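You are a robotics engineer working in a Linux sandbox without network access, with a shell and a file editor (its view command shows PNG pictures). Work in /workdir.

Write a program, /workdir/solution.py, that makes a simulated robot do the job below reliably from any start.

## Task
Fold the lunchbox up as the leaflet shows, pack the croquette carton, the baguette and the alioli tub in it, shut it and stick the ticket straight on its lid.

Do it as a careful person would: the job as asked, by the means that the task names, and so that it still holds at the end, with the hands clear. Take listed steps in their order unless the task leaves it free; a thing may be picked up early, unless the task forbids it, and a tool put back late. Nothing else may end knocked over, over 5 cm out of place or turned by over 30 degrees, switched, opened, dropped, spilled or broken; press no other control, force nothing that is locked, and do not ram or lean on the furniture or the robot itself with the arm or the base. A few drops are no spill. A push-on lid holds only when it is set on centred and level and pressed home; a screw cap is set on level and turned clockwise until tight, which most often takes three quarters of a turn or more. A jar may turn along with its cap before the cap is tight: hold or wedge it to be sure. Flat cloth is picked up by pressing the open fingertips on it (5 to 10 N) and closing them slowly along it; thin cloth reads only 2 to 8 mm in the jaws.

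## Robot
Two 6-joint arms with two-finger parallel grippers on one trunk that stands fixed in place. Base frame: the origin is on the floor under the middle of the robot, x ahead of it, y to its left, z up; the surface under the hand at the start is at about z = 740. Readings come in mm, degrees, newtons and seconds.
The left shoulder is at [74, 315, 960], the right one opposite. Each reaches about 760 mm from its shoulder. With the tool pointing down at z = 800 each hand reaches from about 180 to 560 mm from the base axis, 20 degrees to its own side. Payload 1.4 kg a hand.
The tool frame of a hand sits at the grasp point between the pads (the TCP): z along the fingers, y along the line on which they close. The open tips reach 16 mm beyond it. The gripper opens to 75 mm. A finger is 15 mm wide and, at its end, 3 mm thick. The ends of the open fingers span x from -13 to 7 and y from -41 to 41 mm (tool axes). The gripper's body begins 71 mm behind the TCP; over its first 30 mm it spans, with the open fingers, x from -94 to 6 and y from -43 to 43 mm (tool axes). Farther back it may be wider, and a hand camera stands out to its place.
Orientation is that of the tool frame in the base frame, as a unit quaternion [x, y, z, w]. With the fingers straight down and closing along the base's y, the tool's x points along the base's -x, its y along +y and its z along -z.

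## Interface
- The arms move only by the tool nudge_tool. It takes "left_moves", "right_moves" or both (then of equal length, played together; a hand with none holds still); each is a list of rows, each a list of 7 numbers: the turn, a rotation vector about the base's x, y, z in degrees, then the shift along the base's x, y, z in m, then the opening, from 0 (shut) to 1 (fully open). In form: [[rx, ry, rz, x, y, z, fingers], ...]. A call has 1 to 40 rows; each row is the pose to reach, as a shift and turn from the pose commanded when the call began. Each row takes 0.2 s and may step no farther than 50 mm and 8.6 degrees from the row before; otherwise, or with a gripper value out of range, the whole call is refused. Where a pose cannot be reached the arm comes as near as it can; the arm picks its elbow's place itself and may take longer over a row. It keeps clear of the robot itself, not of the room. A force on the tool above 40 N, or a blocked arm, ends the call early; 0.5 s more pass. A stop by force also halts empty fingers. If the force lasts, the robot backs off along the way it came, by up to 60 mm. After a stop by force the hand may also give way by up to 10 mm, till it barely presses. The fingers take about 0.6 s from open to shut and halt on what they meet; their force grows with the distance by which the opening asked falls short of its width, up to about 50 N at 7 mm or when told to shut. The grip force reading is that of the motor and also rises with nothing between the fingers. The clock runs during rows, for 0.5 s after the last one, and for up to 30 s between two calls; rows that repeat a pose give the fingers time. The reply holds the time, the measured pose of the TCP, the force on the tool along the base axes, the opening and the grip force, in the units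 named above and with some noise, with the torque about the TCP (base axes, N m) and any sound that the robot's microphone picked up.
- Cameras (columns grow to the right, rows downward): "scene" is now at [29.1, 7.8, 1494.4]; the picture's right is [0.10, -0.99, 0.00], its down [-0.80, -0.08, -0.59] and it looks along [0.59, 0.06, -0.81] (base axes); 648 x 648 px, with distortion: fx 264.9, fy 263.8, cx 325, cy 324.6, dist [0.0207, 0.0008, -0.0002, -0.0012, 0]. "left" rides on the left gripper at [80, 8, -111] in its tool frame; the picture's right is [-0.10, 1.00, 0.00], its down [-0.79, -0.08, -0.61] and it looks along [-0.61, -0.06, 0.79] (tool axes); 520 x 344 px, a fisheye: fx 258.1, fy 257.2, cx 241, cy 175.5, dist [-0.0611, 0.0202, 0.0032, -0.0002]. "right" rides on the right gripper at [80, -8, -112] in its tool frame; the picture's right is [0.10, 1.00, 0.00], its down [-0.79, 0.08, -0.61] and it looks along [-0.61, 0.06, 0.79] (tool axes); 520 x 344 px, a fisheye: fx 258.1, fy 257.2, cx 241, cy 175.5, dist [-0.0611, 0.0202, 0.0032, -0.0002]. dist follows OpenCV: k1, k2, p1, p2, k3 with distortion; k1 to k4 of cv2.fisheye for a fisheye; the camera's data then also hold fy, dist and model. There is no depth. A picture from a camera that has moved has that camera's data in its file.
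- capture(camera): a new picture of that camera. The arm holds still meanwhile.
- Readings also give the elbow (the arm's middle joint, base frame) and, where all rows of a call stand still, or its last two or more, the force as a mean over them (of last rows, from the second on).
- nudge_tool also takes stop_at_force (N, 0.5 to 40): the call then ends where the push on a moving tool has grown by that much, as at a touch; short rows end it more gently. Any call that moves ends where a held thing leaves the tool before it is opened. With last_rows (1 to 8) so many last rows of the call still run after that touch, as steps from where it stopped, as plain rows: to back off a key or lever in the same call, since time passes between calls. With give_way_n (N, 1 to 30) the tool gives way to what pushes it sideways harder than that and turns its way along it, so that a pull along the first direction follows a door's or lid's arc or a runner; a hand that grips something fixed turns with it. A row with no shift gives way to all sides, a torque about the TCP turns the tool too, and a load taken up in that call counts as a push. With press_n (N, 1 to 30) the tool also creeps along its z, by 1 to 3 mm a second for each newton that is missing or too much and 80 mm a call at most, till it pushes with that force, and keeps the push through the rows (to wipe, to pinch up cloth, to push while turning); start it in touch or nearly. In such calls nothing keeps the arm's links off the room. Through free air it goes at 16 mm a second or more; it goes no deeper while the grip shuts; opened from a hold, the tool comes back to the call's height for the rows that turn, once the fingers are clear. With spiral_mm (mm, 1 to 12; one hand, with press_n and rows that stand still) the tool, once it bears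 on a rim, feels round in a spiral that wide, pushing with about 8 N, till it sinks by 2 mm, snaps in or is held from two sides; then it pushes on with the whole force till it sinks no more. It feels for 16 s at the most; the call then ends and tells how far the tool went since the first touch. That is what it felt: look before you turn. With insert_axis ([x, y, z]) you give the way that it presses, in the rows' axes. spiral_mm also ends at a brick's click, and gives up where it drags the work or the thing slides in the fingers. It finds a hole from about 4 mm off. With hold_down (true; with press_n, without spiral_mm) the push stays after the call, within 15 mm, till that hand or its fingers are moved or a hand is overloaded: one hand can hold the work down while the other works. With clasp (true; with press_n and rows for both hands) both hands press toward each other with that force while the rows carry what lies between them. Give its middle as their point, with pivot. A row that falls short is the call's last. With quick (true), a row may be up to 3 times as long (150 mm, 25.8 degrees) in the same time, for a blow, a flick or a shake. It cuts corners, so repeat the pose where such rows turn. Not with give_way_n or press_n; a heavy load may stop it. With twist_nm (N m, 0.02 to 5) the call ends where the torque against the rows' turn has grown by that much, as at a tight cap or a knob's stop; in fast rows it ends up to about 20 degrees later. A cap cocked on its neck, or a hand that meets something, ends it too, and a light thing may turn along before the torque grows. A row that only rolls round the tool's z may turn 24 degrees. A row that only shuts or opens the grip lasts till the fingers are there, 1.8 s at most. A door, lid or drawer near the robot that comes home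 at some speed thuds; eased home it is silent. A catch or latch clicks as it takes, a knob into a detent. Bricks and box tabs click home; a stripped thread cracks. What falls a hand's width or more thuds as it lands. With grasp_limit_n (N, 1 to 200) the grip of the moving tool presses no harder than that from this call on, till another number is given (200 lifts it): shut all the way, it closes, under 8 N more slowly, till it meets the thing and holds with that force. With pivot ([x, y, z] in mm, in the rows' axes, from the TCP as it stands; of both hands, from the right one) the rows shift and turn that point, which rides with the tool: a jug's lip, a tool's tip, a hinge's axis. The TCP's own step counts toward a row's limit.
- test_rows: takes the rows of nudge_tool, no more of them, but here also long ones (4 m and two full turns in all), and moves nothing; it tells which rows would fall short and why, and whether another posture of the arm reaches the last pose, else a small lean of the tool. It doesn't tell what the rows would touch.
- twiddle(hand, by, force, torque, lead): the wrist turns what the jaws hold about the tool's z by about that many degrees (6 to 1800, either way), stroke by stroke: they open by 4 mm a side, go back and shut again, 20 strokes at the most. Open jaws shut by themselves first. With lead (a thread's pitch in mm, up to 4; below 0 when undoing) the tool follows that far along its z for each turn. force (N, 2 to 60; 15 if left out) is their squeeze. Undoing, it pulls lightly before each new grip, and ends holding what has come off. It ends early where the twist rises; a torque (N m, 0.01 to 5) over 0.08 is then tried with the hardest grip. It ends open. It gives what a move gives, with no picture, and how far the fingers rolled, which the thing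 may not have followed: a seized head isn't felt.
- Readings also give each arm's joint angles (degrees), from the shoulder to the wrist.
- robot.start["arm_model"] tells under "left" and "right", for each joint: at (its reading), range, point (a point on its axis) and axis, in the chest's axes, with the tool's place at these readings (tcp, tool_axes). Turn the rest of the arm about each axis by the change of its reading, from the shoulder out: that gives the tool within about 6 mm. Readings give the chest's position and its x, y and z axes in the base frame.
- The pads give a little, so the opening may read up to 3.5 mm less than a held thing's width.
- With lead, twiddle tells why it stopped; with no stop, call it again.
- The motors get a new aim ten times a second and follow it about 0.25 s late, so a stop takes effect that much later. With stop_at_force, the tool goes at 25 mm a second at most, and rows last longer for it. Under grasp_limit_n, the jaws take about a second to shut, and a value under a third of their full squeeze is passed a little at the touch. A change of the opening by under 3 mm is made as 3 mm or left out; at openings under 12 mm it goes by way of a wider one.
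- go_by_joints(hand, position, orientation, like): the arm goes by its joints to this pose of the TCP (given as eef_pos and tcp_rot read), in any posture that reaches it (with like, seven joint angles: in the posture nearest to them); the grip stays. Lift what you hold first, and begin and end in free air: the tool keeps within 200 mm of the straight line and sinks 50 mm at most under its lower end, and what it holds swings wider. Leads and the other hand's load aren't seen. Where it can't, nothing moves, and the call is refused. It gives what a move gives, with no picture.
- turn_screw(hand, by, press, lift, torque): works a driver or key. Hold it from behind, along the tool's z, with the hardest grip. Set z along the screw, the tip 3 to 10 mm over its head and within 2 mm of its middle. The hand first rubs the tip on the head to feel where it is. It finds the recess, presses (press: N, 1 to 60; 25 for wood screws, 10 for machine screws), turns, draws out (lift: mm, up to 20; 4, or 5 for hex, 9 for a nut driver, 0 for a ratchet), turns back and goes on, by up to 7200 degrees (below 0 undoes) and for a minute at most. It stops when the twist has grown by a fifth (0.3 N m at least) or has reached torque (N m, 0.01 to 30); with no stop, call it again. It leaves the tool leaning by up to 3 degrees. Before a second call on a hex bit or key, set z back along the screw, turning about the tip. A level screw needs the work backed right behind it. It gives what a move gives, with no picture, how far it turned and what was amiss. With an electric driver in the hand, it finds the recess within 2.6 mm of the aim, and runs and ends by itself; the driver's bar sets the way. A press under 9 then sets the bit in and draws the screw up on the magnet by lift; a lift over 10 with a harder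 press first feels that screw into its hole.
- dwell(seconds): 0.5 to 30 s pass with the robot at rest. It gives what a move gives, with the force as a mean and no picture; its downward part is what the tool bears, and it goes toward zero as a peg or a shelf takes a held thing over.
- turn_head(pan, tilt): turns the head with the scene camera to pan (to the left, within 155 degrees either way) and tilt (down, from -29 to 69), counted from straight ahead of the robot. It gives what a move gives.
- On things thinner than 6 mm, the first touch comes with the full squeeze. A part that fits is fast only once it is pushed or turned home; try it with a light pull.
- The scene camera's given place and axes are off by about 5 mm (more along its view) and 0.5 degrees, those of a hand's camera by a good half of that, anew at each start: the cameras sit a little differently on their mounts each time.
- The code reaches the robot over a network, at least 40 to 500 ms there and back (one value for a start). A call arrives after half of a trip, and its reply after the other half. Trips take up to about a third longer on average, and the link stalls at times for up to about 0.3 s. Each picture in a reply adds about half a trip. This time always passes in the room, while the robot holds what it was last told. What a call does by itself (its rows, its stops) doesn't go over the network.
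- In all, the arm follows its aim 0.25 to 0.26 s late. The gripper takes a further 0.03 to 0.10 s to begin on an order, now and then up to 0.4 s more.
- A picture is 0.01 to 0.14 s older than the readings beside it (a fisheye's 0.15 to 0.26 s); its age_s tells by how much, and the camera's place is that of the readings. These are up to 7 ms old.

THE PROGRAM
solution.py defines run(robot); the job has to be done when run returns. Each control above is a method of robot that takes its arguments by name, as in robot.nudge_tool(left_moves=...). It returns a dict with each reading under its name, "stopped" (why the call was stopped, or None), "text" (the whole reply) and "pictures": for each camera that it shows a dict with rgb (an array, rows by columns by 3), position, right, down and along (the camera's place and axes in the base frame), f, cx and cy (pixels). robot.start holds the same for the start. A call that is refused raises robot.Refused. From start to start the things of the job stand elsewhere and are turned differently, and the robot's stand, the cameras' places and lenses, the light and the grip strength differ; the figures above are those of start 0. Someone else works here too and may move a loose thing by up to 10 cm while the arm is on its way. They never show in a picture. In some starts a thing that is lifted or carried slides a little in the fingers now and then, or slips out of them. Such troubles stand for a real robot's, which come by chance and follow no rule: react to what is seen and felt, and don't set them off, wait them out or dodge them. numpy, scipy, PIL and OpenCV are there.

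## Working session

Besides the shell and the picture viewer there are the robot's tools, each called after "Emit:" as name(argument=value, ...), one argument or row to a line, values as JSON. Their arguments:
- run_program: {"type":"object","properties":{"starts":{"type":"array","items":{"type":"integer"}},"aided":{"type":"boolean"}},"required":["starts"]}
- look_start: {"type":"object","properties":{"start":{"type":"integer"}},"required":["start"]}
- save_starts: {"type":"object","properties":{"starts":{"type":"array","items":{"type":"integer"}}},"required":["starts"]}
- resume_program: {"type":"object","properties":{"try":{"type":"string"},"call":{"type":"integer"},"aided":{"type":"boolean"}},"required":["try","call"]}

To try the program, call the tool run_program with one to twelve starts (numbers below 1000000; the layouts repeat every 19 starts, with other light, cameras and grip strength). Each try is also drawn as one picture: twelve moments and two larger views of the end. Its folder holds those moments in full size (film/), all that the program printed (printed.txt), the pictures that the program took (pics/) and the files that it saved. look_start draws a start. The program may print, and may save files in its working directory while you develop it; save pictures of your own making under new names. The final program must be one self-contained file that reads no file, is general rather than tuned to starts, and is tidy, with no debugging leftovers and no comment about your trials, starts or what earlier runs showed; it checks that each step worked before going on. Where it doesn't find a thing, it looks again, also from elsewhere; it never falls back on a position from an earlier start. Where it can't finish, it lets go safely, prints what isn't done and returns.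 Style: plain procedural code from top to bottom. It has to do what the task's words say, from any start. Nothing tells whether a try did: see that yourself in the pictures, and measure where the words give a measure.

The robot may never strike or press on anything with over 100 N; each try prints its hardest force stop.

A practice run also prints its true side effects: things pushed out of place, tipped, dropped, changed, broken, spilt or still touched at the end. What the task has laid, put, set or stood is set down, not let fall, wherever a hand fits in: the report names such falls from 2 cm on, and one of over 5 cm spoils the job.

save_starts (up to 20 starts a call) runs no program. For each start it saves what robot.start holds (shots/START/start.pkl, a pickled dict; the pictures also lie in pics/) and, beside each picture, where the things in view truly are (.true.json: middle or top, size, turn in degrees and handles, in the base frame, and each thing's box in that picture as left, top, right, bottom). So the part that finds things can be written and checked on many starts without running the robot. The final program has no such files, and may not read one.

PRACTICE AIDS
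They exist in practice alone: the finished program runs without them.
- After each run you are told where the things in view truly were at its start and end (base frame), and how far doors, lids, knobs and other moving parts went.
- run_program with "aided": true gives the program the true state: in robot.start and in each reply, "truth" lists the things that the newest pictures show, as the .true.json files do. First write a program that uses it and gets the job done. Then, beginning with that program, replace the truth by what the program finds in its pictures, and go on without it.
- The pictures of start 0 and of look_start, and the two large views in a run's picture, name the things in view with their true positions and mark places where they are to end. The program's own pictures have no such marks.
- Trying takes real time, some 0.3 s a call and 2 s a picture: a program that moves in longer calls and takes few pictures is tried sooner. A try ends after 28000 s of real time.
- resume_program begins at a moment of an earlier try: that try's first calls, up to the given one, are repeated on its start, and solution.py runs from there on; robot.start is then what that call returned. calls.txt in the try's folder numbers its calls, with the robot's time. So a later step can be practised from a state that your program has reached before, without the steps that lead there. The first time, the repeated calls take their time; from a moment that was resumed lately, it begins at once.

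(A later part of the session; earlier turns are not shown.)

```bash
cd /workdir && cat src/a_motion.py src/h_run.py
```

```text
"""Folds the lunchbox, packs it, shuts it and sticks the ticket on its lid.

The flat blank first serves to calibrate the cameras and the soft arms. From then on a model of its panels is fitted to the pictures
to tell where it lies and how far each crease is folded. The steps are listed in STEPS at the end; each is checked before the next.
Units: mm, degrees, newtons, and N m for moments.
"""
import re

import cv2
import numpy as np
from scipy.ndimage import map_coordinates
from scipy.spatial.transform import Rotation

HANDS = ("left", "right")
SIDE = {"left": 1, "right": -1}
OTHER = {"left": "right", "right": "left"}
TABLE = 740.0
UP = np.array([0.0, 0.0, 1.0])
DOWN = np.diag([-1.0, 1.0, -1.0])

# What is known so far: the arms, the cameras, the box with its folds, and the other things.
S = {}


class Trouble(Exception):
    """A step did not go as it should."""


def require(condition, complaint):
    if not condition:
        raise Trouble(complaint)


# ---------------------------------------------------------------- geometry

def vec(*v):
    return np.array(v, float)


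def sin(a):
    return np.sin(np.radians(a))


def cos(a):
    return np.cos(np.radians(a))


def norm(v):
    return np.linalg.norm(v, axis=-1)


def unit(v):
    return v / (norm(v)[..., None] + 1e-9)


def rot(v):
    return cv2.Rodrigues(np.radians(np.asarray(v, float)))[0]


def rotvec(R):
    return np.degrees(Rotation.from_matrix(R).as_rotvec())


def turned(yaw):
    return rot([0, 0, yaw])


def heading(v):
    return np.degrees(np.arctan2(v[1], v[0]))


def wrapped(angle, period=360):
    return (angle + period / 2) % period - period / 2


def cross(a, b):
    return a[..., [1, 2, 0]] * b[..., [2, 0, 1]] - a[..., [2, 0, 1]] * b[..., [1, 2, 0]]


# ---------------------------------------------------------------- the arms

JOINTS = [0, 1, 3, 4, 5, 6]
STIFFNESS = vec(80, 80, 80, 10, 10, 10)
FRICTION = vec(0.4, -0.11, -0.1, 0.25, 0.64, 0.64)
FRICTION_GROWTH = vec(0, 0.00343, 0.00373, 0.0091, 0.0032, 0)
SAG = vec(0, 0.13, 0.15, 0, 0, 0)
FLEX = vec(0, 0.0003, 0.0002, 0.0021, 0.002, 0.01)
STRAIGHT_ELBOW = 16
TIP = vec(1, 0, 14.5)
PALM = vec(6, 0, -71)

# An arm's calibration: joint offsets, turn and shift of its camera, turn and shift of its shoulder.
USUAL_CALIBRATION = vec(0, 0.85, -0.1, 0, 0, 0, 0, 0, 0, 0, 0, -2.5, 0, -0.8, 0, 0, 0, 0)
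CALIBRATION_SPREAD = vec(0.4, 0.4, 0.5, 3, 3, 3, 0.25, 0.25, 0.25, 3, 3, 2.5, 0.4, 0.4, 0.7, 12, 9, 4)


def setup(robot):
    S.update(robot=robot, last=robot.start, clicks=0, braced={}, anchor=None, fallen=None, packed=[], locked=[], folds={}, things={},
             doubted=np.zeros(3), scene=dict(calibration=np.zeros(6)))
    chest = UP * round(robot.start["chest position"][2])
    for hand in HANDS:
        model, picture = robot.start["arm_model"][hand], robot.start["pictures"][hand]
        S[hand] = dict(at=np.array(model["at"])[JOINTS], limits=np.array(model["range"])[JOINTS],
                       points=np.array(model["point"])[JOINTS] + chest, axes=unit(np.array(model["axis"])[JOINTS]),
                       tcp=model["tcp"] + chest, tool=Rotation.from_matrix(np.array(model["tool_axes"]).T).as_matrix(),
                       calibration=USUAL_CALIBRATION, gap=min(75.0, robot.start[hand + "_finger_gap"]), extra=np.zeros(3), load=None)
        S[hand]["limits"][2, 0] = STRAIGHT_ELBOW
        read_joints(hand)
        forget_aim(hand, False)
        p, R = chain(hand, S[hand]["q"])[:2]
        S[hand]["mount"] = (R.T @ (picture["position"] - p), R.T @ camera_axes(picture))


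def camera_axes(picture):
    return Rotation.from_matrix(np.c_[picture["right"], picture["down"], picture["along"]]).as_matrix()


def chain(hand, q):
    """The TCP, the tool's axes and the joints' points and axes, as the robot reckons them."""
    arm = S[hand]
    R, t, points, axes = np.eye(3), np.zeros(3), np.empty((6, 3)), np.empty((6, 3))
    for i in range(6):
        points[i], axes[i] = R @ arm["points"][i] + t, R @ arm["axes"][i]
        R = R @ rot(arm["axes"][i] * (q[i] - arm["at"][i]))
        t = points[i] - R @ arm["points"][i]
    return R @ arm["tcp"] + t, R @ arm["tool"], points, axes


def true_chain(hand, q, calibration=None):
    """The same as they really are, with the point between the fingertips in place of the TCP."""
    c = S[hand]["calibration"] if calibration is None else calibration
    _, R, points, axes = chain(hand, q)
    flex = -FLEX * cross(axes, points[5] + R @ [30, 0, 70] - points)[:, 2]
    p, R, points, axes = chain(hand, q + c[:6] + flex)
    B = rot(c[12:15])
    t = points[0] + c[15:] - B @ points[0]
    return B @ (p + R @ TIP) + t, B @ R, points @ B.T + t, axes @ B.T


def solve(hand, p, R, q, model=true_chain):
    """The joint angles near q for a pose, and by how much they miss it."""
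    limits = S[hand]["limits"]
    for _ in range(50):
        now, R_now, points, axes = model(hand, q)
        error = np.r_[p - now, 150 * cv2.Rodrigues(R @ R_now.T)[0].ravel()]
        if norm(error) < 0.02:
            break
        J = np.r_[cross(axes, now - points).T, 150 * axes.T]
        step = np.degrees(np.linalg.solve(J.T @ J + (30 + 150 * min(norm(error), 60)) * np.eye(6), J.T @ error))
        q = np.clip(q + step * min(1, 15 / np.abs(step).max()), limits[:, 0] + 2, limits[:, 1] - 2)
    return q, norm(error)


def read_joints(hand):
    q = np.array(S["last"][hand + "_joint angles"])[JOINTS]
    S[hand]["q"] = solve(hand, np.array(S["last"][hand + "_eef_pos"]), chain(hand, q)[1], q, chain)[0]


def forget_aim(hand, unsure=True):
    S[hand].update(aim=S[hand]["q"], goal=S[hand]["q"], force=np.zeros(6), unsure=unsure)


def tip_pose(hand):
    return true_chain(hand, S[hand]["q"])[:2]


def goal_pose(hand):
    return true_chain(hand, S[hand]["goal"])[:2]


def gap_of(hand):
    return S["last"][hand + "_finger_gap"]


def take(reply):
    S["last"] = reply
    S["clicks"] += sum(line.count("click") for line in reply["text"].split("\n") if line.startswith("heard"))
    for hand in HANDS:
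        read_joints(hand)
    return reply


def short_rows(rows):
    """Rows of joint aims, with more put between them where one would be too long."""
    out = [{hand: (S[hand]["aim"], None) for hand in rows[0]}]
    for row in rows:
        before, parts = out[-1], 1
        for hand in row:
            (p0, R0), (p1, R1) = chain(hand, before[hand][0])[:2], chain(hand, row[hand][0])[:2]
            parts = max(parts, int(norm(p1 - p0) / 46) + 1, int(norm(rotvec(R1 @ R0.T)) / 8.2) + 1)
        for k in np.arange(1, parts + 1) / parts:
            out.append({hand: (before[hand][0] * (1 - k) + q * k, gap) for hand, (q, gap) in row.items()})
    return out[1:]


def aim_anew(hand):
    """Gives the arm a known aim again after a stop, or after a row has fallen short."""
    for shift in (0, 8, 20):
        p, R = chain(hand, S[hand]["q"])[:2]
        p = p + shift * vec(1, SIDE[hand] / 2, 0.5)
        try:
            take(S["robot"].go_by_joints(hand=hand, position=p.tolist(), orientation=Rotation.from_matrix(R).as_quat().tolist()))
        except S["robot"].Refused:
            continue
        forget_aim(hand, False)
        S[hand]["aim"] = solve(hand, p, R, S[hand]["q"], chain)[0]
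        return
    forget_aim(hand)


def send(aims, **options):
    """Plays each hand's list of (joint aim, gap). It goes on after a passing jolt, but not after a lasting push or a second jolt."""
    jolts = 0
    rows = [{hand: a[min(i, len(a) - 1)] for hand, a in aims.items()} for i in range(max(map(len, aims.values())))]
    while rows:
        rows, moves = short_rows(rows), {}
        part = rows[:40]
        for hand in part[0]:
            p0, R0 = chain(hand, S[hand]["aim"])[:2]
            poses = [(*chain(hand, row[hand][0])[:2], row[hand][1]) for row in part]
            moves[hand + "_moves"] = [np.r_[rotvec(R @ R0.T), (p - p0) / 1000, np.clip(gap / 75, 0, 1)].tolist() for p, R, gap in poses]
        reply = take(S["robot"].nudge_tool(**moves, **options))
        short = {hand: int(row) for hand, row in re.findall(r"(left|right) hand out of reach\D*(\d+)", reply["text"])}
        for hand in part[0]:
            S[hand]["aim"], S[hand]["gap"] = part[min([len(part), *short.values()]) - 1][hand]
        if short and not reply["stopped"]:
            shortfall = max(norm(tip_pose(hand)[0] - goal_pose(hand)[0]) for hand in aims)
            for hand in short:
                aim_anew(hand)
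            require(shortfall < 15, "a hand fell short of its place")
            return
        if not reply["stopped"]:
            rows = rows[40:]
            continue
        take(S["robot"].dwell(seconds=1))
        slipped = "left the tool" in reply["text"]
        jolts += not slipped
        if slipped and S["left"]["load"] or jolts > 1 or max(norm(S["last"][hand + "_contact_force"]) for hand in HANDS) > 35:
            for hand in HANDS:
                forget_aim(hand)
            raise Trouble("something slipped out of the fingers" if slipped else "a hand was stopped on its way")
        row = int(re.search(r"stopped\D*(\d+)", reply["text"]).group(1))
        rows = [{**{hand: (S[hand]["aim"], S[hand]["gap"]) for hand in HANDS}, **r} for r in rows[min(row, len(part)) - 1:]]
        for hand in HANDS:
            S[hand].update(aim=S[hand]["q"], unsure=True)


def way(p=None, R=None, gap=None, force=(0, 0, 0), torque=(0, 0, 0), lever=0.0, speed=150.0, rows=1, free=False):
    """A waypoint for the fingertips, free if well clear of everything. The force acts so far along the tool's y; None keeps what is."""
    return dict(p=p, R=R, gap=gap, force=vec(*force), torque=vec(*torque), lever=lever, speed=speed, rows=rows, free=free)


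def trace(hand, ways):
    """The joint angles, gap and wrench for each row along the ways."""
    q, gap, wrench = S[hand]["goal"], S[hand]["gap"], S[hand]["force"]
    p, R = goal_pose(hand)
    steps = []
    for w in ways:
        p1, R1, gap = (old if w[key] is None else w[key] for key, old in (("p", p), ("R", R), ("gap", gap)))
        wrench1 = np.r_[w["force"], cross(w["lever"] * R1[:, 1], w["force"]) + 1000 * w["torque"]]
        turn = rotvec(R1 @ R.T)
        count = int(np.ceil(max(w["rows"], norm(p1 - p) / (0.2 * w["speed"]), norm(turn) / min(6.5, 2 + 0.04 * w["speed"]))))
        for k in np.arange(1, count + 1) / count:
            q, miss = solve(hand, p + (p1 - p) * k, rot(turn * k) @ R, q)
            require(miss < (60 if w["free"] else 15), "a place is out of reach")
            steps.append((q, gap, wrench + (wrench1 - wrench) * k))
        p, R, wrench = p1, R1, wrench1
    return steps


def push_offset(hand, q, wrench):
    """How far the soft joints have to be aimed beyond q to exert the wrench."""
    p, _, points, axes = true_chain(hand, q)
    return np.degrees((cross(axes, p - points) @ wrench[:3] + axes @ wrench[3:]) / 1000 / STIFFNESS)


def dead_band(hand, q):
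    """How far each joint's aim has to lead before the joint moves; it grows with the weight that the joint bears."""
    _, R, points, axes = chain(hand, q)
    levers = points[4] - points
    levers[4] = points[5] + 100 * R[:, 2] - points[4]
    return FRICTION + FRICTION_GROWTH * np.abs(cross(axes, levers)[:, 2])


def compensate(hand, steps):
    before, limits, aims = S[hand]["q"], S[hand]["limits"], []
    for q, gap, wrench in steps:
        push, band = push_offset(hand, q, wrench), dead_band(hand, q)
        side = np.clip((q - before) / 0.06, -1, 1)
        side = np.where((np.abs(push) > 0.5 * band) & (np.abs(q - before) <= 0.15), np.sign(push), side)
        aims.append((np.clip(q + push + side * band - SAG, limits[:, 0] + 0.5, limits[:, 1] - 0.5), gap))
        before = q
    return aims


def move(ways, squeeze=None):
    """Takes each hand along its ways; squeeze limits the grip from now on."""
    steps = {hand: trace(hand, w) for hand, w in ways.items()}
    aims, S["braced"] = S["braced"], {}
    for hand in steps:
        aims[hand] = compensate(hand, steps[hand])
        S[hand]["goal"], _, S[hand]["force"] = steps[hand][-1]
    send(aims, **({"grasp_limit_n": squeeze} if squeeze else {}))
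    for hand in steps:
        if S[hand]["unsure"] and ways[hand][-1]["free"]:
            aim_anew(hand)


def go(hand, *ways, squeeze=None):
    move({hand: ways}, squeeze)


def settle(hand, tolerance=1.0):
    """Corrects the aim until the fingertips are at their goal."""
    arm = S[hand]
    for _ in range(4):
        if norm(tip_pose(hand)[0] - goal_pose(hand)[0]) <= tolerance:
            return
        error, lead, band = arm["goal"] - arm["q"], arm["aim"] - arm["q"], dead_band(hand, arm["q"])
        pulling = (np.sign(lead) == np.sign(error)) & (np.abs(lead) > 0.6 * band)
        aim = np.where(pulling, arm["aim"] + error, arm["goal"] + 0.9 * np.sign(error) * band - SAG)
        send({hand: [(np.where(np.abs(error) > 0.07, aim, arm["q"] + 0.5 * lead), arm["gap"])]})


def relax(hand):
    """Takes all push off the hand where it stands."""
    S[hand].update(goal=S[hand]["q"], force=np.zeros(6))
    send({hand: [(S[hand]["q"], S[hand]["gap"])] * 2})


def brace(hand, point, force=(0, 0, 0), torque=(0, 0, 0)):
    """Has the hand bear this load as well, from the other hand's next move on."""
    arm, force = S[hand], vec(*force)
    wrench = arm["force"] + np.r_[force, cross(point - goal_pose(hand)[0], force) + 1000 * vec(*torque)]
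    S["braced"] = {hand: [(arm["goal"] + push_offset(hand, arm["goal"], wrench) - SAG, arm["gap"])]}


def follow(hand, *ways, limit=5.0, stride=12.0, braced=False):
    """Goes along the ways in short calls, and after each adds the push that it takes to keep the fingertips on them."""
    arm = S[hand]
    extra = arm["extra"] * np.any(arm["force"])
    for w in ways:
        (p0, R0), gap0, force0 = goal_pose(hand), arm["gap"], arm["force"][:3] - extra
        turn = rotvec(w["R"] @ R0.T)
        count = int(np.ceil(max(1, (norm(w["p"] - p0) + abs(w["gap"] - gap0) / 2) / stride)))
        for k in np.arange(1, count + 1) / count:
            part = dict(w, p=p0 + (w["p"] - p0) * k, R=rot(turn * k) @ R0, gap=gap0 + (w["gap"] - gap0) * k,
                        force=force0 + (w["force"] - force0) * k + extra)
            if braced:
                brace(OTHER[hand], part["p"], -part["force"])
            go(hand, part, dict(part, rows=1))
            p, _, points, axes = true_chain(hand, arm["q"])
            levers = cross(axes, p - points)
            extra = extra + 0.7 * np.linalg.solve(levers.T @ (levers / STIFFNESS[:, None]) / 1000, part["p"] - p)
            arm["extra"] = extra = unit(extra) * min(limit, norm(extra))


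def bearing(hand, p):
    return heading(S[hand]["points"][0] - p) % 360


def attitude(camera, swing=0.0, tilt=0.0):
    """The tool with its camera toward that azimuth, swung toward the camera and tilted toward a finger."""
    return turned(camera - 180) @ rot([tilt, 0, 0]) @ rot([0, -swing, 0]) @ DOWN


def wrist_turn(hand, p, R):
    return wrapped(heading(cross(UP, R[:, 1])) - bearing(hand, p))


def posture(hand, p, R):
    """The joint angles for a pose that is well within reach, or None."""
    q, miss = solve(hand, p, R, vec(bearing(hand, p) - 180, 30, 90, 20, 90, -wrist_turn(hand, p, R)))
    return q if miss < 1 and q[2] > 28 and abs(q[3]) < 80 and abs(q[5]) < 111 else None


def hover(hand, p, R=None, gap=None, speed=250):
    """A way to p in free air, with the tool leant toward the shoulder as far as it takes to get there."""
    R = goal_pose(hand)[1] if R is None else R
    axis = unit(cross(UP, S[hand]["points"][0] - p))
    lean = next((a for a in range(0, 61, 4) if posture(hand, p, rot(a * axis) @ R) is not None), 0)
    return way(p, rot(lean * axis) @ R, gap, speed=speed, free=p[2] > TABLE + 95)


def travel(hand, p, R, gap=None, speed=220):
    """Ways through free air that turn the wrist the way round that its range allows."""
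    p0, R0 = goal_pose(hand)
    turn0, turn1 = wrist_turn(hand, p0, R0), wrist_turn(hand, p, R)
    lean0, lean1 = attitude(bearing(hand, p0) + turn0).T @ R0, attitude(bearing(hand, p) + turn1).T @ R
    ways = []
    for k in (0.25, 0.5, 0.75, 1):
        between = p0 + (p - p0) * k
        upright = attitude(bearing(hand, between) + turn0 + (turn1 - turn0) * k)
        ways.append(hover(hand, between, upright @ rot(k * rotvec(lean1 @ lean0.T)) @ lean0, gap, speed))
    return ways


def above(p, height):
    return vec(p[0], p[1], TABLE + height)


def lift(hand, height=130):
    p = goal_pose(hand)[0]
    go(hand, way(p + 15 * UP, speed=50), hover(hand, above(p, height)))


def park(*hands):
    """Takes the hands up and aside, out of the scene camera's view of the table, and opens those that are empty."""
    ways = {}
    for hand in hands:
        p, home = goal_pose(hand)[0], vec(250, SIDE[hand] * 430, 980)
        if norm(p - home) > 5:
            ways[hand] = [hover(hand, above(p, max(p[2] - TABLE, 160))), way(home, attitude(180, 5), speed=250, free=True),
                          way(gap=None if S[hand]["load"] else 75, rows=2, free=True)]
    if ways:
        move(ways, 200)


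# ---------------------------------------------------------------- the job

def is_found():
    return "seen" in S


def is_calibrated(hand):
    return "calibrated" in S[hand]


def is_clear():
    return "station" in S and not in_the_way()


def back_ear_stands(hand):
    return fold(hand + " back ear") > 78


def back_wall_is_creased():
    return fold("back") > 26


def front_wall_is_creased():
    return fold("front") > 60


def front_ear_stands(hand):
    return fold(hand + " front ear") > 75


def side_is_creased(hand):
    return fold(hand + " outer") + curl_of(hand) / 3 > 22


def right_side_holds():
    return latched("right")


def left_side_holds():
    return latched("left")


def flaps_stand():
    return min(fold("left wing"), fold("right wing"), fold("tuck")) > 62


def lid_is_creased():
    return lid_lean() > 33


def lid_is_shut():
    return lid_lean() > 85


# What is to be done, the step that does it, its arguments, and how to tell that it is done.
STEPS = [("find the lunchbox", calibrate_scene, [], is_found),
         ("calibrate the left arm", calibrate_arm, ["left"], is_calibrated),
         ("calibrate the right arm", calibrate_arm, ["right"], is_calibrated),
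         ("make room", clear_table, [], is_clear),
         ("fold the left back ear", fold_back_ear, ["left"], back_ear_stands),
         ("fold the right back ear", fold_back_ear, ["right"], back_ear_stands),
         ("crease the back wall", crease_back_wall, [], back_wall_is_creased),
         ("crease the front wall", crease_front_wall, [], front_wall_is_creased),
         ("fold the right front ear", fold_front_ear, ["right"], front_ear_stands),
         ("fold the left front ear", fold_front_ear, ["left"], front_ear_stands),
         ("crease the left side", crease_side, ["left"], side_is_creased),
         ("crease the right side", crease_side, ["right"], side_is_creased),
         ("close the right side", close_right_side, [], right_side_holds),
         ("close the left side", close_left_side, [], left_side_holds),
         ("pack the baguette", pack, ["baguette"], is_packed),
         ("pack the croquette carton", pack, ["croquette carton"], is_packed),
         ("pack the alioli tub", pack, ["alioli tub"], is_packed),
         ("fold the lid's flaps", crease_lid_flaps, [], flaps_stand),
         ("crease the lid", crease_lid, [], lid_is_creased),
         ("shut the lid", shut_lid, [], lid_is_shut),
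         ("stick the ticket on", stick_ticket, [], is_stuck),
         ("press the lid home", shut_lid, [], lid_is_shut)]


def withdraw():
    """Sets held food down, lets go of the lunchbox and takes both hands clear."""
    S.update(braced={}, anchor=None)
    for hand in HANDS:
        relax(hand)
    if S["left"]["load"]:
        shut_gently(S["left"]["load"])
    if S["left"]["load"] and holds(S["left"]["load"]):
        lift("left", 110)
        put_on_table()
    if S["left"]["load"]:
        S["fallen"], S["left"]["load"] = S["left"]["load"], None
    for hand in sorted(HANDS, key=lambda hand: -tip_pose(hand)[0][2]):
        if not S[hand]["load"]:
            go(hand, way(tip_pose(hand)[0] + 2 * UP, gap=min(75, gap_of(hand) + 25), rows=3), squeeze=200)
        lift(hand, max(130, tip_pose(hand)[0][2] - TABLE + 30))
    park(*HANDS)


def perform(task, step, arguments, done):
    """Tries a step up to four times, each time after a new look at everything, and tells whether it is done."""
    for attempt in range(4):
        S["attempt"] = attempt
        try:
            if attempt:
                withdraw()
                survey()
            if not done(*arguments):
                step(*arguments)
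            if done(*arguments):
                return True
            print(task + ": it did not take")
        except (Trouble, S["robot"].Refused) as trouble:
            print(task + ":", trouble)
    return False


def run(robot):
    setup(robot)
    for number, step in enumerate(STEPS):
        if not perform(*step):
            print("Not done:", ", ".join(task for task, *_ in STEPS[number:]))
            break
    try:
        withdraw()
    except (Trouble, robot.Refused) as trouble:
        print("The hands could not be taken clear:", trouble)
```

```bash
cd /workdir && cat src/b_model.py src/c_track.py
```

```text
# ---------------------------------------------------------------- the lunchbox
# Its frame: u toward the lid, v to the left, z up from the table. A fold is 0 when flat and 90 when done.

def mirrored(half):
    return [(u, -v) for u, v in half[::-1]]


def make_panels():
    """Each panel's parent, a point on its crease, the crease's direction and its outline in the flat blank."""
    panels = {}
    for name, parent, u, half in (
            ("base", "table", 61.5, [(-61.5, 103.2), (61.5, 103.2)]),
            ("front", "base", -61.5, [(-113.5, 0.01), (-116.5, 7.5), (-124, 11), (-124, 99.8), (-61.5, 99.8)]),
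            ("back", "base", 61.5, [(61.5, 99.8), (124.5, 99.8)]),
            ("lid", "back", 124.5, [(124.5, 91.7), (244.5, 91.7)]),
            ("tuck", "lid", 244.5, [(244.5, 87.2), (281, 87), (291, 83.5), (298.3, 76), (301, 66)])):
        panels[name] = (parent, vec(u, 0, 1.5), vec(0, np.sign(u - np.mean(half, 0)[0]), 0), half + mirrored(half))
    ear = [(65, 99.8), (65, 152.8), (69, 156.8), (106.6, 156.8), (120.4, 134), (122.5, 99.8)]
    wing = [(127, 91.7), (130.6, 105.3), (140.3, 119.6), (156.4, 133), (178.6, 145.7), (219.7, 145.7), (238, 91.7)]
    for hand, side in SIDE.items():
        for name, parent, v, outline in (
                ("front ear", "front", 99.8, [(-u, v) for u, v in ear[::-1]]),
                ("back ear", "back", 99.8, ear),
                ("outer", "base", 103.2, [(-62.5, 103.2), (-62.5, 166.3), (62.5, 166.3), (62.5, 103.2)]),
                ("top", hand + " outer", 166.3, [(-59, 166.3), (-59, 173.1), (59, 173.1), (59, 166.3)]),
                ("inner", hand + " top", 173.1, [(-58.3, 173.1), (-55.8, 234.3), (55.8, 234.3), (58.3, 173.1)]),
                ("wing", "lid", 91.7, wing)):
            panels[hand + " " + name] = (parent, vec(0, side * v, 1.5), vec(side, 0, 0), outline if side > 0 else mirrored(outline))
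    return panels


def rim(outline, step):
    """Points along an outline, and the outward direction at each."""
    corners = np.c_[outline, np.zeros(len(outline))]
    sense = np.sign(cross(corners, np.roll(corners, -1, 0))[:, 2].sum())
    points, outward = [], []
    for a, b in zip(corners, np.roll(corners, -1, 0)):
        count = int(round(norm(b - a) / step))
        points += [a + (b - a) * (k + 0.5) / count for k in range(count)]
        outward += [sense * cross(unit(b - a), UP)] * count
    return np.array(points), np.array(outward)


def make_chart():
    """The number of the panel at each half millimetre of the flat blank."""
    chart = np.full((1280, 1280), 255, np.uint8)
    for number, panel in enumerate(PANELS.values()):
        cv2.fillPoly(chart, [np.int32((np.array(panel[3]) + 320) * 32)], number, shift=4)
    return chart


PANELS = make_panels()
RIMS = [rim(panel[3], 6) for panel in PANELS.values()]
CHART = make_chart()


def panel_frames(box, folds):
    """For each panel the turn and shift that take it from the flat blank to where it is."""
    frames = {"table": (turned(box[2]), vec(box[0], box[1], TABLE))}
    for name, (parent, crease, axis, _) in PANELS.items():
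        (R0, t0), R = frames[parent], rot(axis * folds.get(name, 0.0))
        frames[name] = (R0 @ R, t0 + R0 @ (crease - R @ crease))
    return list(frames.values())[1:]


def box_rims(frames):
    return np.concatenate([(points + 1.5 * UP) @ R.T + t for (points, _), (R, t) in zip(RIMS, frames)])


def first_hit(frames, eye, directions):
    """How far each ray from the eye goes before it meets a panel, and that panel's number."""
    depth, panel = np.full(len(directions), np.inf), np.full(len(directions), -1)
    for number, (R, t) in enumerate(frames):
        origin, d = (eye - t) @ R, directions @ R
        reach = (1.5 - origin[2]) / (d[:, 2] + 1e-12)
        cell = np.clip((origin[:2] + reach[:, None] * d[:, :2] + 320) * 2 + 0.5, 0, 1279).astype(int)
        hit = (CHART[cell[:, 1], cell[:, 0]] == number) & (reach > 0) & (reach < depth)
        depth[hit], panel[hit] = reach[hit], number
    return depth, panel


def along(*direction):
    return turned(S["box"][2]) @ vec(*direction)


def at(u, v, z):
    return above(S["box"], 0) + along(u, v, z)


def in_box(p):
    return (p - at(0, 0, 0)) @ turned(S["box"][2])


def held(camera, swing=0.0, tilt=0.0):
    return attitude(S["box"][2] + camera, swing, tilt)


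def fold(name):
    return S["folds"].get(name, 0.0)


def curl_of(hand):
    return fold(hand + " top") + fold(hand + " inner")


# ---------------------------------------------------------------- the other things
# Each is kept as its middle's x and y and the heading of its length.

SIZES = {"baguette": vec(129, 41, 31), "croquette carton": vec(110, 52, 32), "alioli tub": vec(56, 56, 43),
         "ticket": vec(80, 60, 75), "feeder": vec(118, 120, 75)}


def distance_to(name, points):
    place, size = S["things"][name], SIZES[name]
    local = (points - above(place, size[2] / 2)) @ turned(place[2])
    return norm(np.maximum(np.abs(local) - size / 2, 0)).min()


# ---------------------------------------------------------------- following the lunchbox

def add_rays(view):
    """Gives a view a grid of rays around the lunchbox, with how card-like it is along each and how its light steps between them."""
    eye, axes = view["pose"]
    step = 0.4 if view["camera"] == "scene" else 1.3
    a, b = np.mgrid[-60:60:step, -60:60:step]
    angle = np.hypot(a, b) + 1e-9
    rays = np.stack([a / angle * sin(angle), b / angle * sin(angle), cos(angle)], -1) @ axes.T
    used = norm(cross(rays, at(50, 0, 0) - eye)) < 320
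    used[used] = sample(view["hidden"], project(view, eye + 500 * rays[used]), 1) == 0
    rays, index = rays[used], np.cumsum(used).reshape(used.shape) - 1
    pairs = np.concatenate([np.stack([i[:-1], i[1:]])[:, u[:-1] & u[1:]] for i, u in ((index, used), (index.T, used.T))], 1)
    tone, light = (sample(view[key], project(view, eye + 500 * rays)) for key in ("tone", "light"))
    on_card = first_hit(panel_frames(S["box"], S["folds"]), eye, rays)[1] >= 0
    least = np.clip(np.percentile(np.r_[tone[on_card], 0.24], 70) - 0.07, 0.145, 0.22)
    return dict(view, rays=rays, lights=light, pairs=pairs, cardness=np.clip((tone - least) / 0.04, -1, 1),
                contrast=np.minimum(np.abs(light[pairs[0]] - light[pairs[1]]) / 0.6, 1) - 0.2)


def misfit(views, box, folds):
    """Low when the panels cover all that is card, are evenly lit, and end where the light steps."""
    frames, total = panel_frames(box, folds), 0
    for view in views:
        panel = first_hit(frames, view["pose"][0], view["rays"])[1]
        total -= view["contrast"][np.not_equal(*panel[view["pairs"]])].sum()
        panel, light, cardness = (a[panel >= 0] for a in (panel, view["lights"], view["cardness"]))
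        mean = np.bincount(panel, light, 1) / (np.bincount(panel, None, 1) + 1e-9)
        total += (0.75 * np.minimum(np.abs(light - mean[panel]), 0.4) - 0.06 - cardness).sum()
    return total


def place_roughly(views):
    steps = np.r_[np.eye(3), -np.eye(3)] * (1, 1, 0.4)
    least = misfit(views, S["box"], S["folds"])
    for size in (10, 4):
        for _ in range(12):
            scores = [misfit(views, S["box"] + size * step, S["folds"]) for step in steps]
            if min(scores) > least - 10:
                break
            least, S["box"] = min(scores), S["box"] + size * steps[np.argmin(scores)]


def fold_roughly(views, name):
    def score(angle):
        return misfit(views, S["box"], {**S["folds"], name: angle}) + 0.05 * abs(angle - fold(name))

    top = 45 if name == "base" else 109 if name.endswith(("ear", "wing", "tuck", "inner")) else 91
    bottom = -18 if name == "lid" else 0
    angle = min((fold(name), *range(bottom, top, 6)), key=score)
    S["folds"][name] = min(np.clip(angle + vec(0, -2, 2), bottom, top), key=score)


def fit_box(views, names):
    """Fits the place and the folds to the box's outline, and tells which share of that outline is found."""
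    def state(x):
        return box + x[:3], {**folds, **{name: folds[name] + change for name, change in zip(folds, x[3:])}}

    def poses(x):
        return [(p + R @ c[3:], R @ rot(c[:3])) for (p, R), c in zip((v["pose"] for v in views), x[3 + len(folds):].reshape(-1, 6))]

    def errors(x):
        points = box_rims(panel_frames(*state(x)))
        return np.concatenate([box_errors(v, pose, points, m) * v["sharpness"] for v, pose, m in zip(views, poses(x), matches)])

    box, folds = S["box"], S["folds"]
    spread = np.concatenate([(10, 10, 5), [6 if name in names else 0.01 if name in S["locked"] else 2 for name in folds],
                             *[np.repeat((0.02, 0.2) if v["camera"] == "scene" else (0.25, 0.8), 3) for v in views]])
    x = np.zeros(len(spread))
    for v in views:
        v["sharpness"] = 1 if v["camera"] == "scene" else 0.4
    for reach in (3, 2, 1.5):
        matches = [match_box(v, pose, panel_frames(*state(x)), reach / v["sharpness"]) for v, pose in zip(views, poses(x))]
        x = improve(errors, x, spread, 0.5)
    S["box"], S["folds"] = state(x)
    return (np.abs(errors(x)) < 1).sum() / (20 + sum(m["shown"] for m in matches))


def take_views():
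    take(S["robot"].dwell(seconds=0.5))
    return [snap(camera) for camera in ("scene", *HANDS) if camera == "scene" or norm(S[camera]["force"][:3]) < 4]


def fit_views(views, names, rounds):
    """Fits the place and the named folds to the views, and tells which share of the outline is found."""
    views = [add_rays(view) for view in views]
    for count in range(rounds + 1):
        if count:
            place_roughly(views)
        for name in names:
            fold_roughly(views, name)
    return fit_box(views, names)


def accept(share):
    probe("share", round(share, 2))
    require(share > 0.55, "the lunchbox is not where and as it should be")
    S["seen"] = (S["box"], dict(S["folds"]))


def look(*names, leeway=25):
    """Sees where the lunchbox is and how far the named panels are folded. Half folded, it may tip back unless it is held down."""
    before = S["box"]
    tipping = fold("back") > 15 and fold("right outer") < 80 and all(S[hand]["force"][2] > -4 for hand in HANDS)
    accept(fit_views(take_views(), ("base",) * int(tipping) + names, 1))
    require(norm(S["box"] - before) < leeway, "the lunchbox has moved")


def survey():
    """Looks for the lunchbox afresh, as it was last seen, as it was last folded or tipped back, and from three sides at its folds."""
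    names = [name for name in PANELS if name in S["folds"] and name not in S["locked"]]
    box, seen = S["seen"][0], {**S["folds"], **{name: S["seen"][1].get(name, 0.0) for name in names}}
    guesses = [seen, {**S["folds"], **{name: 0.55 * fold(name) for name in names if fold(name) > seen[name] + 10}}]
    if fold("back") > 15 and not S["locked"]:
        guesses += [dict(guesses[1], base=base, back=back) for base, back in ((0, 40), (36, 36), (38, 80))]
    view, matches = snap("scene"), []
    for folds in guesses:
        S.update(box=box, folds=folds)
        matches.append((*search_box(view, 160, 45), folds))
    matches.sort(key=lambda match: -match[0])
    S["box"] = matches[0][1]
    move({hand: [hover(hand, at(-50, SIDE[hand] * 240, 240), attitude(180 - 35 * SIDE[hand], 5))] for hand in HANDS})
    views, best = take_views(), (0, box, seen)
    for _, box, folds in matches:
        S.update(box=box, folds=folds)
        share = fit_views(views, [name for name in PANELS if name in names or name == "base" and fold(name) > 5], 2)
        probe("guess", _, share)
        if share > best[0]:
            best = (share, S["box"], S["folds"])
        if share > 0.8:
            break
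    share, S["box"], S["folds"] = best
    accept(share)


# ---------------------------------------------------------------- finding the other things

# What sets each off from its ground, how high its outline lies, how square that outline is, and how well it has to match.
LOOKS = {"baguette": ("crust", 13.5, 2.6, 0.55), "croquette carton": ("white", 32, 20, 0.89), "alioli tub": ("white", 43, 2, 0.89),
         "ticket": ("white", 75, 20, 0.89)}


def slopes(image):
    return np.array(np.gradient(cv2.GaussianBlur(np.float32(image), (0, 0), 1)))


def match_thing(view, name, middle, reach, yaws, step, raised=0.0):
    """The place within reach where the picture's slopes follow the thing's outline best, and how well (over 1 is good)."""
    (key, height, power, least), size = LOOKS[name], SIZES[name]
    low, margin = middle[:2] - reach - 72, int(72 / step)
    plan, clear = plan_view(view, key, low, middle[:2] + reach + 73, height + raised, step)
    clear = cv2.erode(clear, np.ones((3, 3)))
    field = slopes(plan) / step
    field *= clear / np.hypot(np.hypot(*field), 0.015)
    cells, best = step * np.moveaxis(np.mgrid[-margin:margin + 1, -margin:margin + 1], 0, -1), (-1, middle)
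    for yaw in yaws:
        radius = (np.abs(cells @ turned(yaw)[:2, :2] / size[:2] * 2) ** power).sum(-1) ** (1 / power)
        outline = slopes(np.clip(0.5 + (1 - radius) * size[1] / 2 / step, 0, 1))
        weight = np.hypot(*outline)
        score = sum(cv2.matchTemplate(f, o, cv2.TM_CCORR) for f, o in zip(field, outline))
        score /= least * (0.8 * cv2.matchTemplate(clear, weight, cv2.TM_CCORR) + 0.2 * weight.sum())
        if score.max() > best[0]:
            best = (score.max(), vec(*(low + step * (margin + np.array(np.unravel_index(score.argmax(), score.shape)))), yaw))
    return best


def find_thing(view, name, middle, reach, turn, raised=0.0):
    turns = np.zeros(1) if name == "alioli tub" else np.linspace(-1, 1, 31)
    place = match_thing(view, name, middle, reach, middle[2] + turn * turns, 2, raised)[1]
    score, place = match_thing(view, name, place, 4, place[2] + 5 * turns[::2], 1, raised)
    probe("match", view["camera"][0], name[:3], "%.2f" % score, place)
    return score, place


def note_thing(name, place):
    if name == "ticket":
        place = vec(*place[:2], wrapped(place[2], 180))
        S["things"]["feeder"] = place + 43 * vec(cos(place[2]), sin(place[2]), 0)
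    S["things"][name] = place


def find_things(*names):
    """Looks for the things from the head; for one that is not seen, a hand goes to look from other places."""
    park(*HANDS)
    view = snap("scene")
    for name in names:
        hand = "right" if name == "ticket" else "left"
        middle = vec(500, 270 * SIDE[hand], 0)
        score, place = find_thing(view, name, middle, 350, 90)
        for x, y in ((330, 230), (330, 450), (520, 400), (520, 180), (400, 0)):
            if score > 1:
                break
            lookout = vec(x, y * SIDE[hand], 0)
            go(hand, hover(hand, above(lookout, 260), attitude(180, -10)), way(rows=3))
            score, place = find_thing(snap("scene"), name, (middle + lookout) / 2, 320, 90)
            if score <= 1:
                score, place = find_thing(snap(hand), name, lookout + (60, 0, 0), 160, 90)
        require(score > 1, "the " + name + " was not found")
        note_thing(name, place)


def spot(hand, name):
    """Looks at the thing once more from close by. Glare may hide it there, so a place that the head has confirmed is not doubted again."""
    before = S["things"][name]
    take(S["robot"].dwell(seconds=0.5))
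    for camera in (hand, "scene"):
        view = snap(camera)
        score, place = find_thing(view, name, before, 20, 12)
        if score > 1 and norm(place - before) < 16:
            note_thing(name, place)
            return
        sight = unit(above(before, SIZES[name][2]) - view["pose"][0])
        if score > 0.6 and norm(cross(sight, above(place, 0) - above(before, 0))) < 8:
            return
    if norm((S["doubted"] - before)[:2]) > 10:
        S["doubted"] = before
        raise Trouble("the " + name + " has moved")
```

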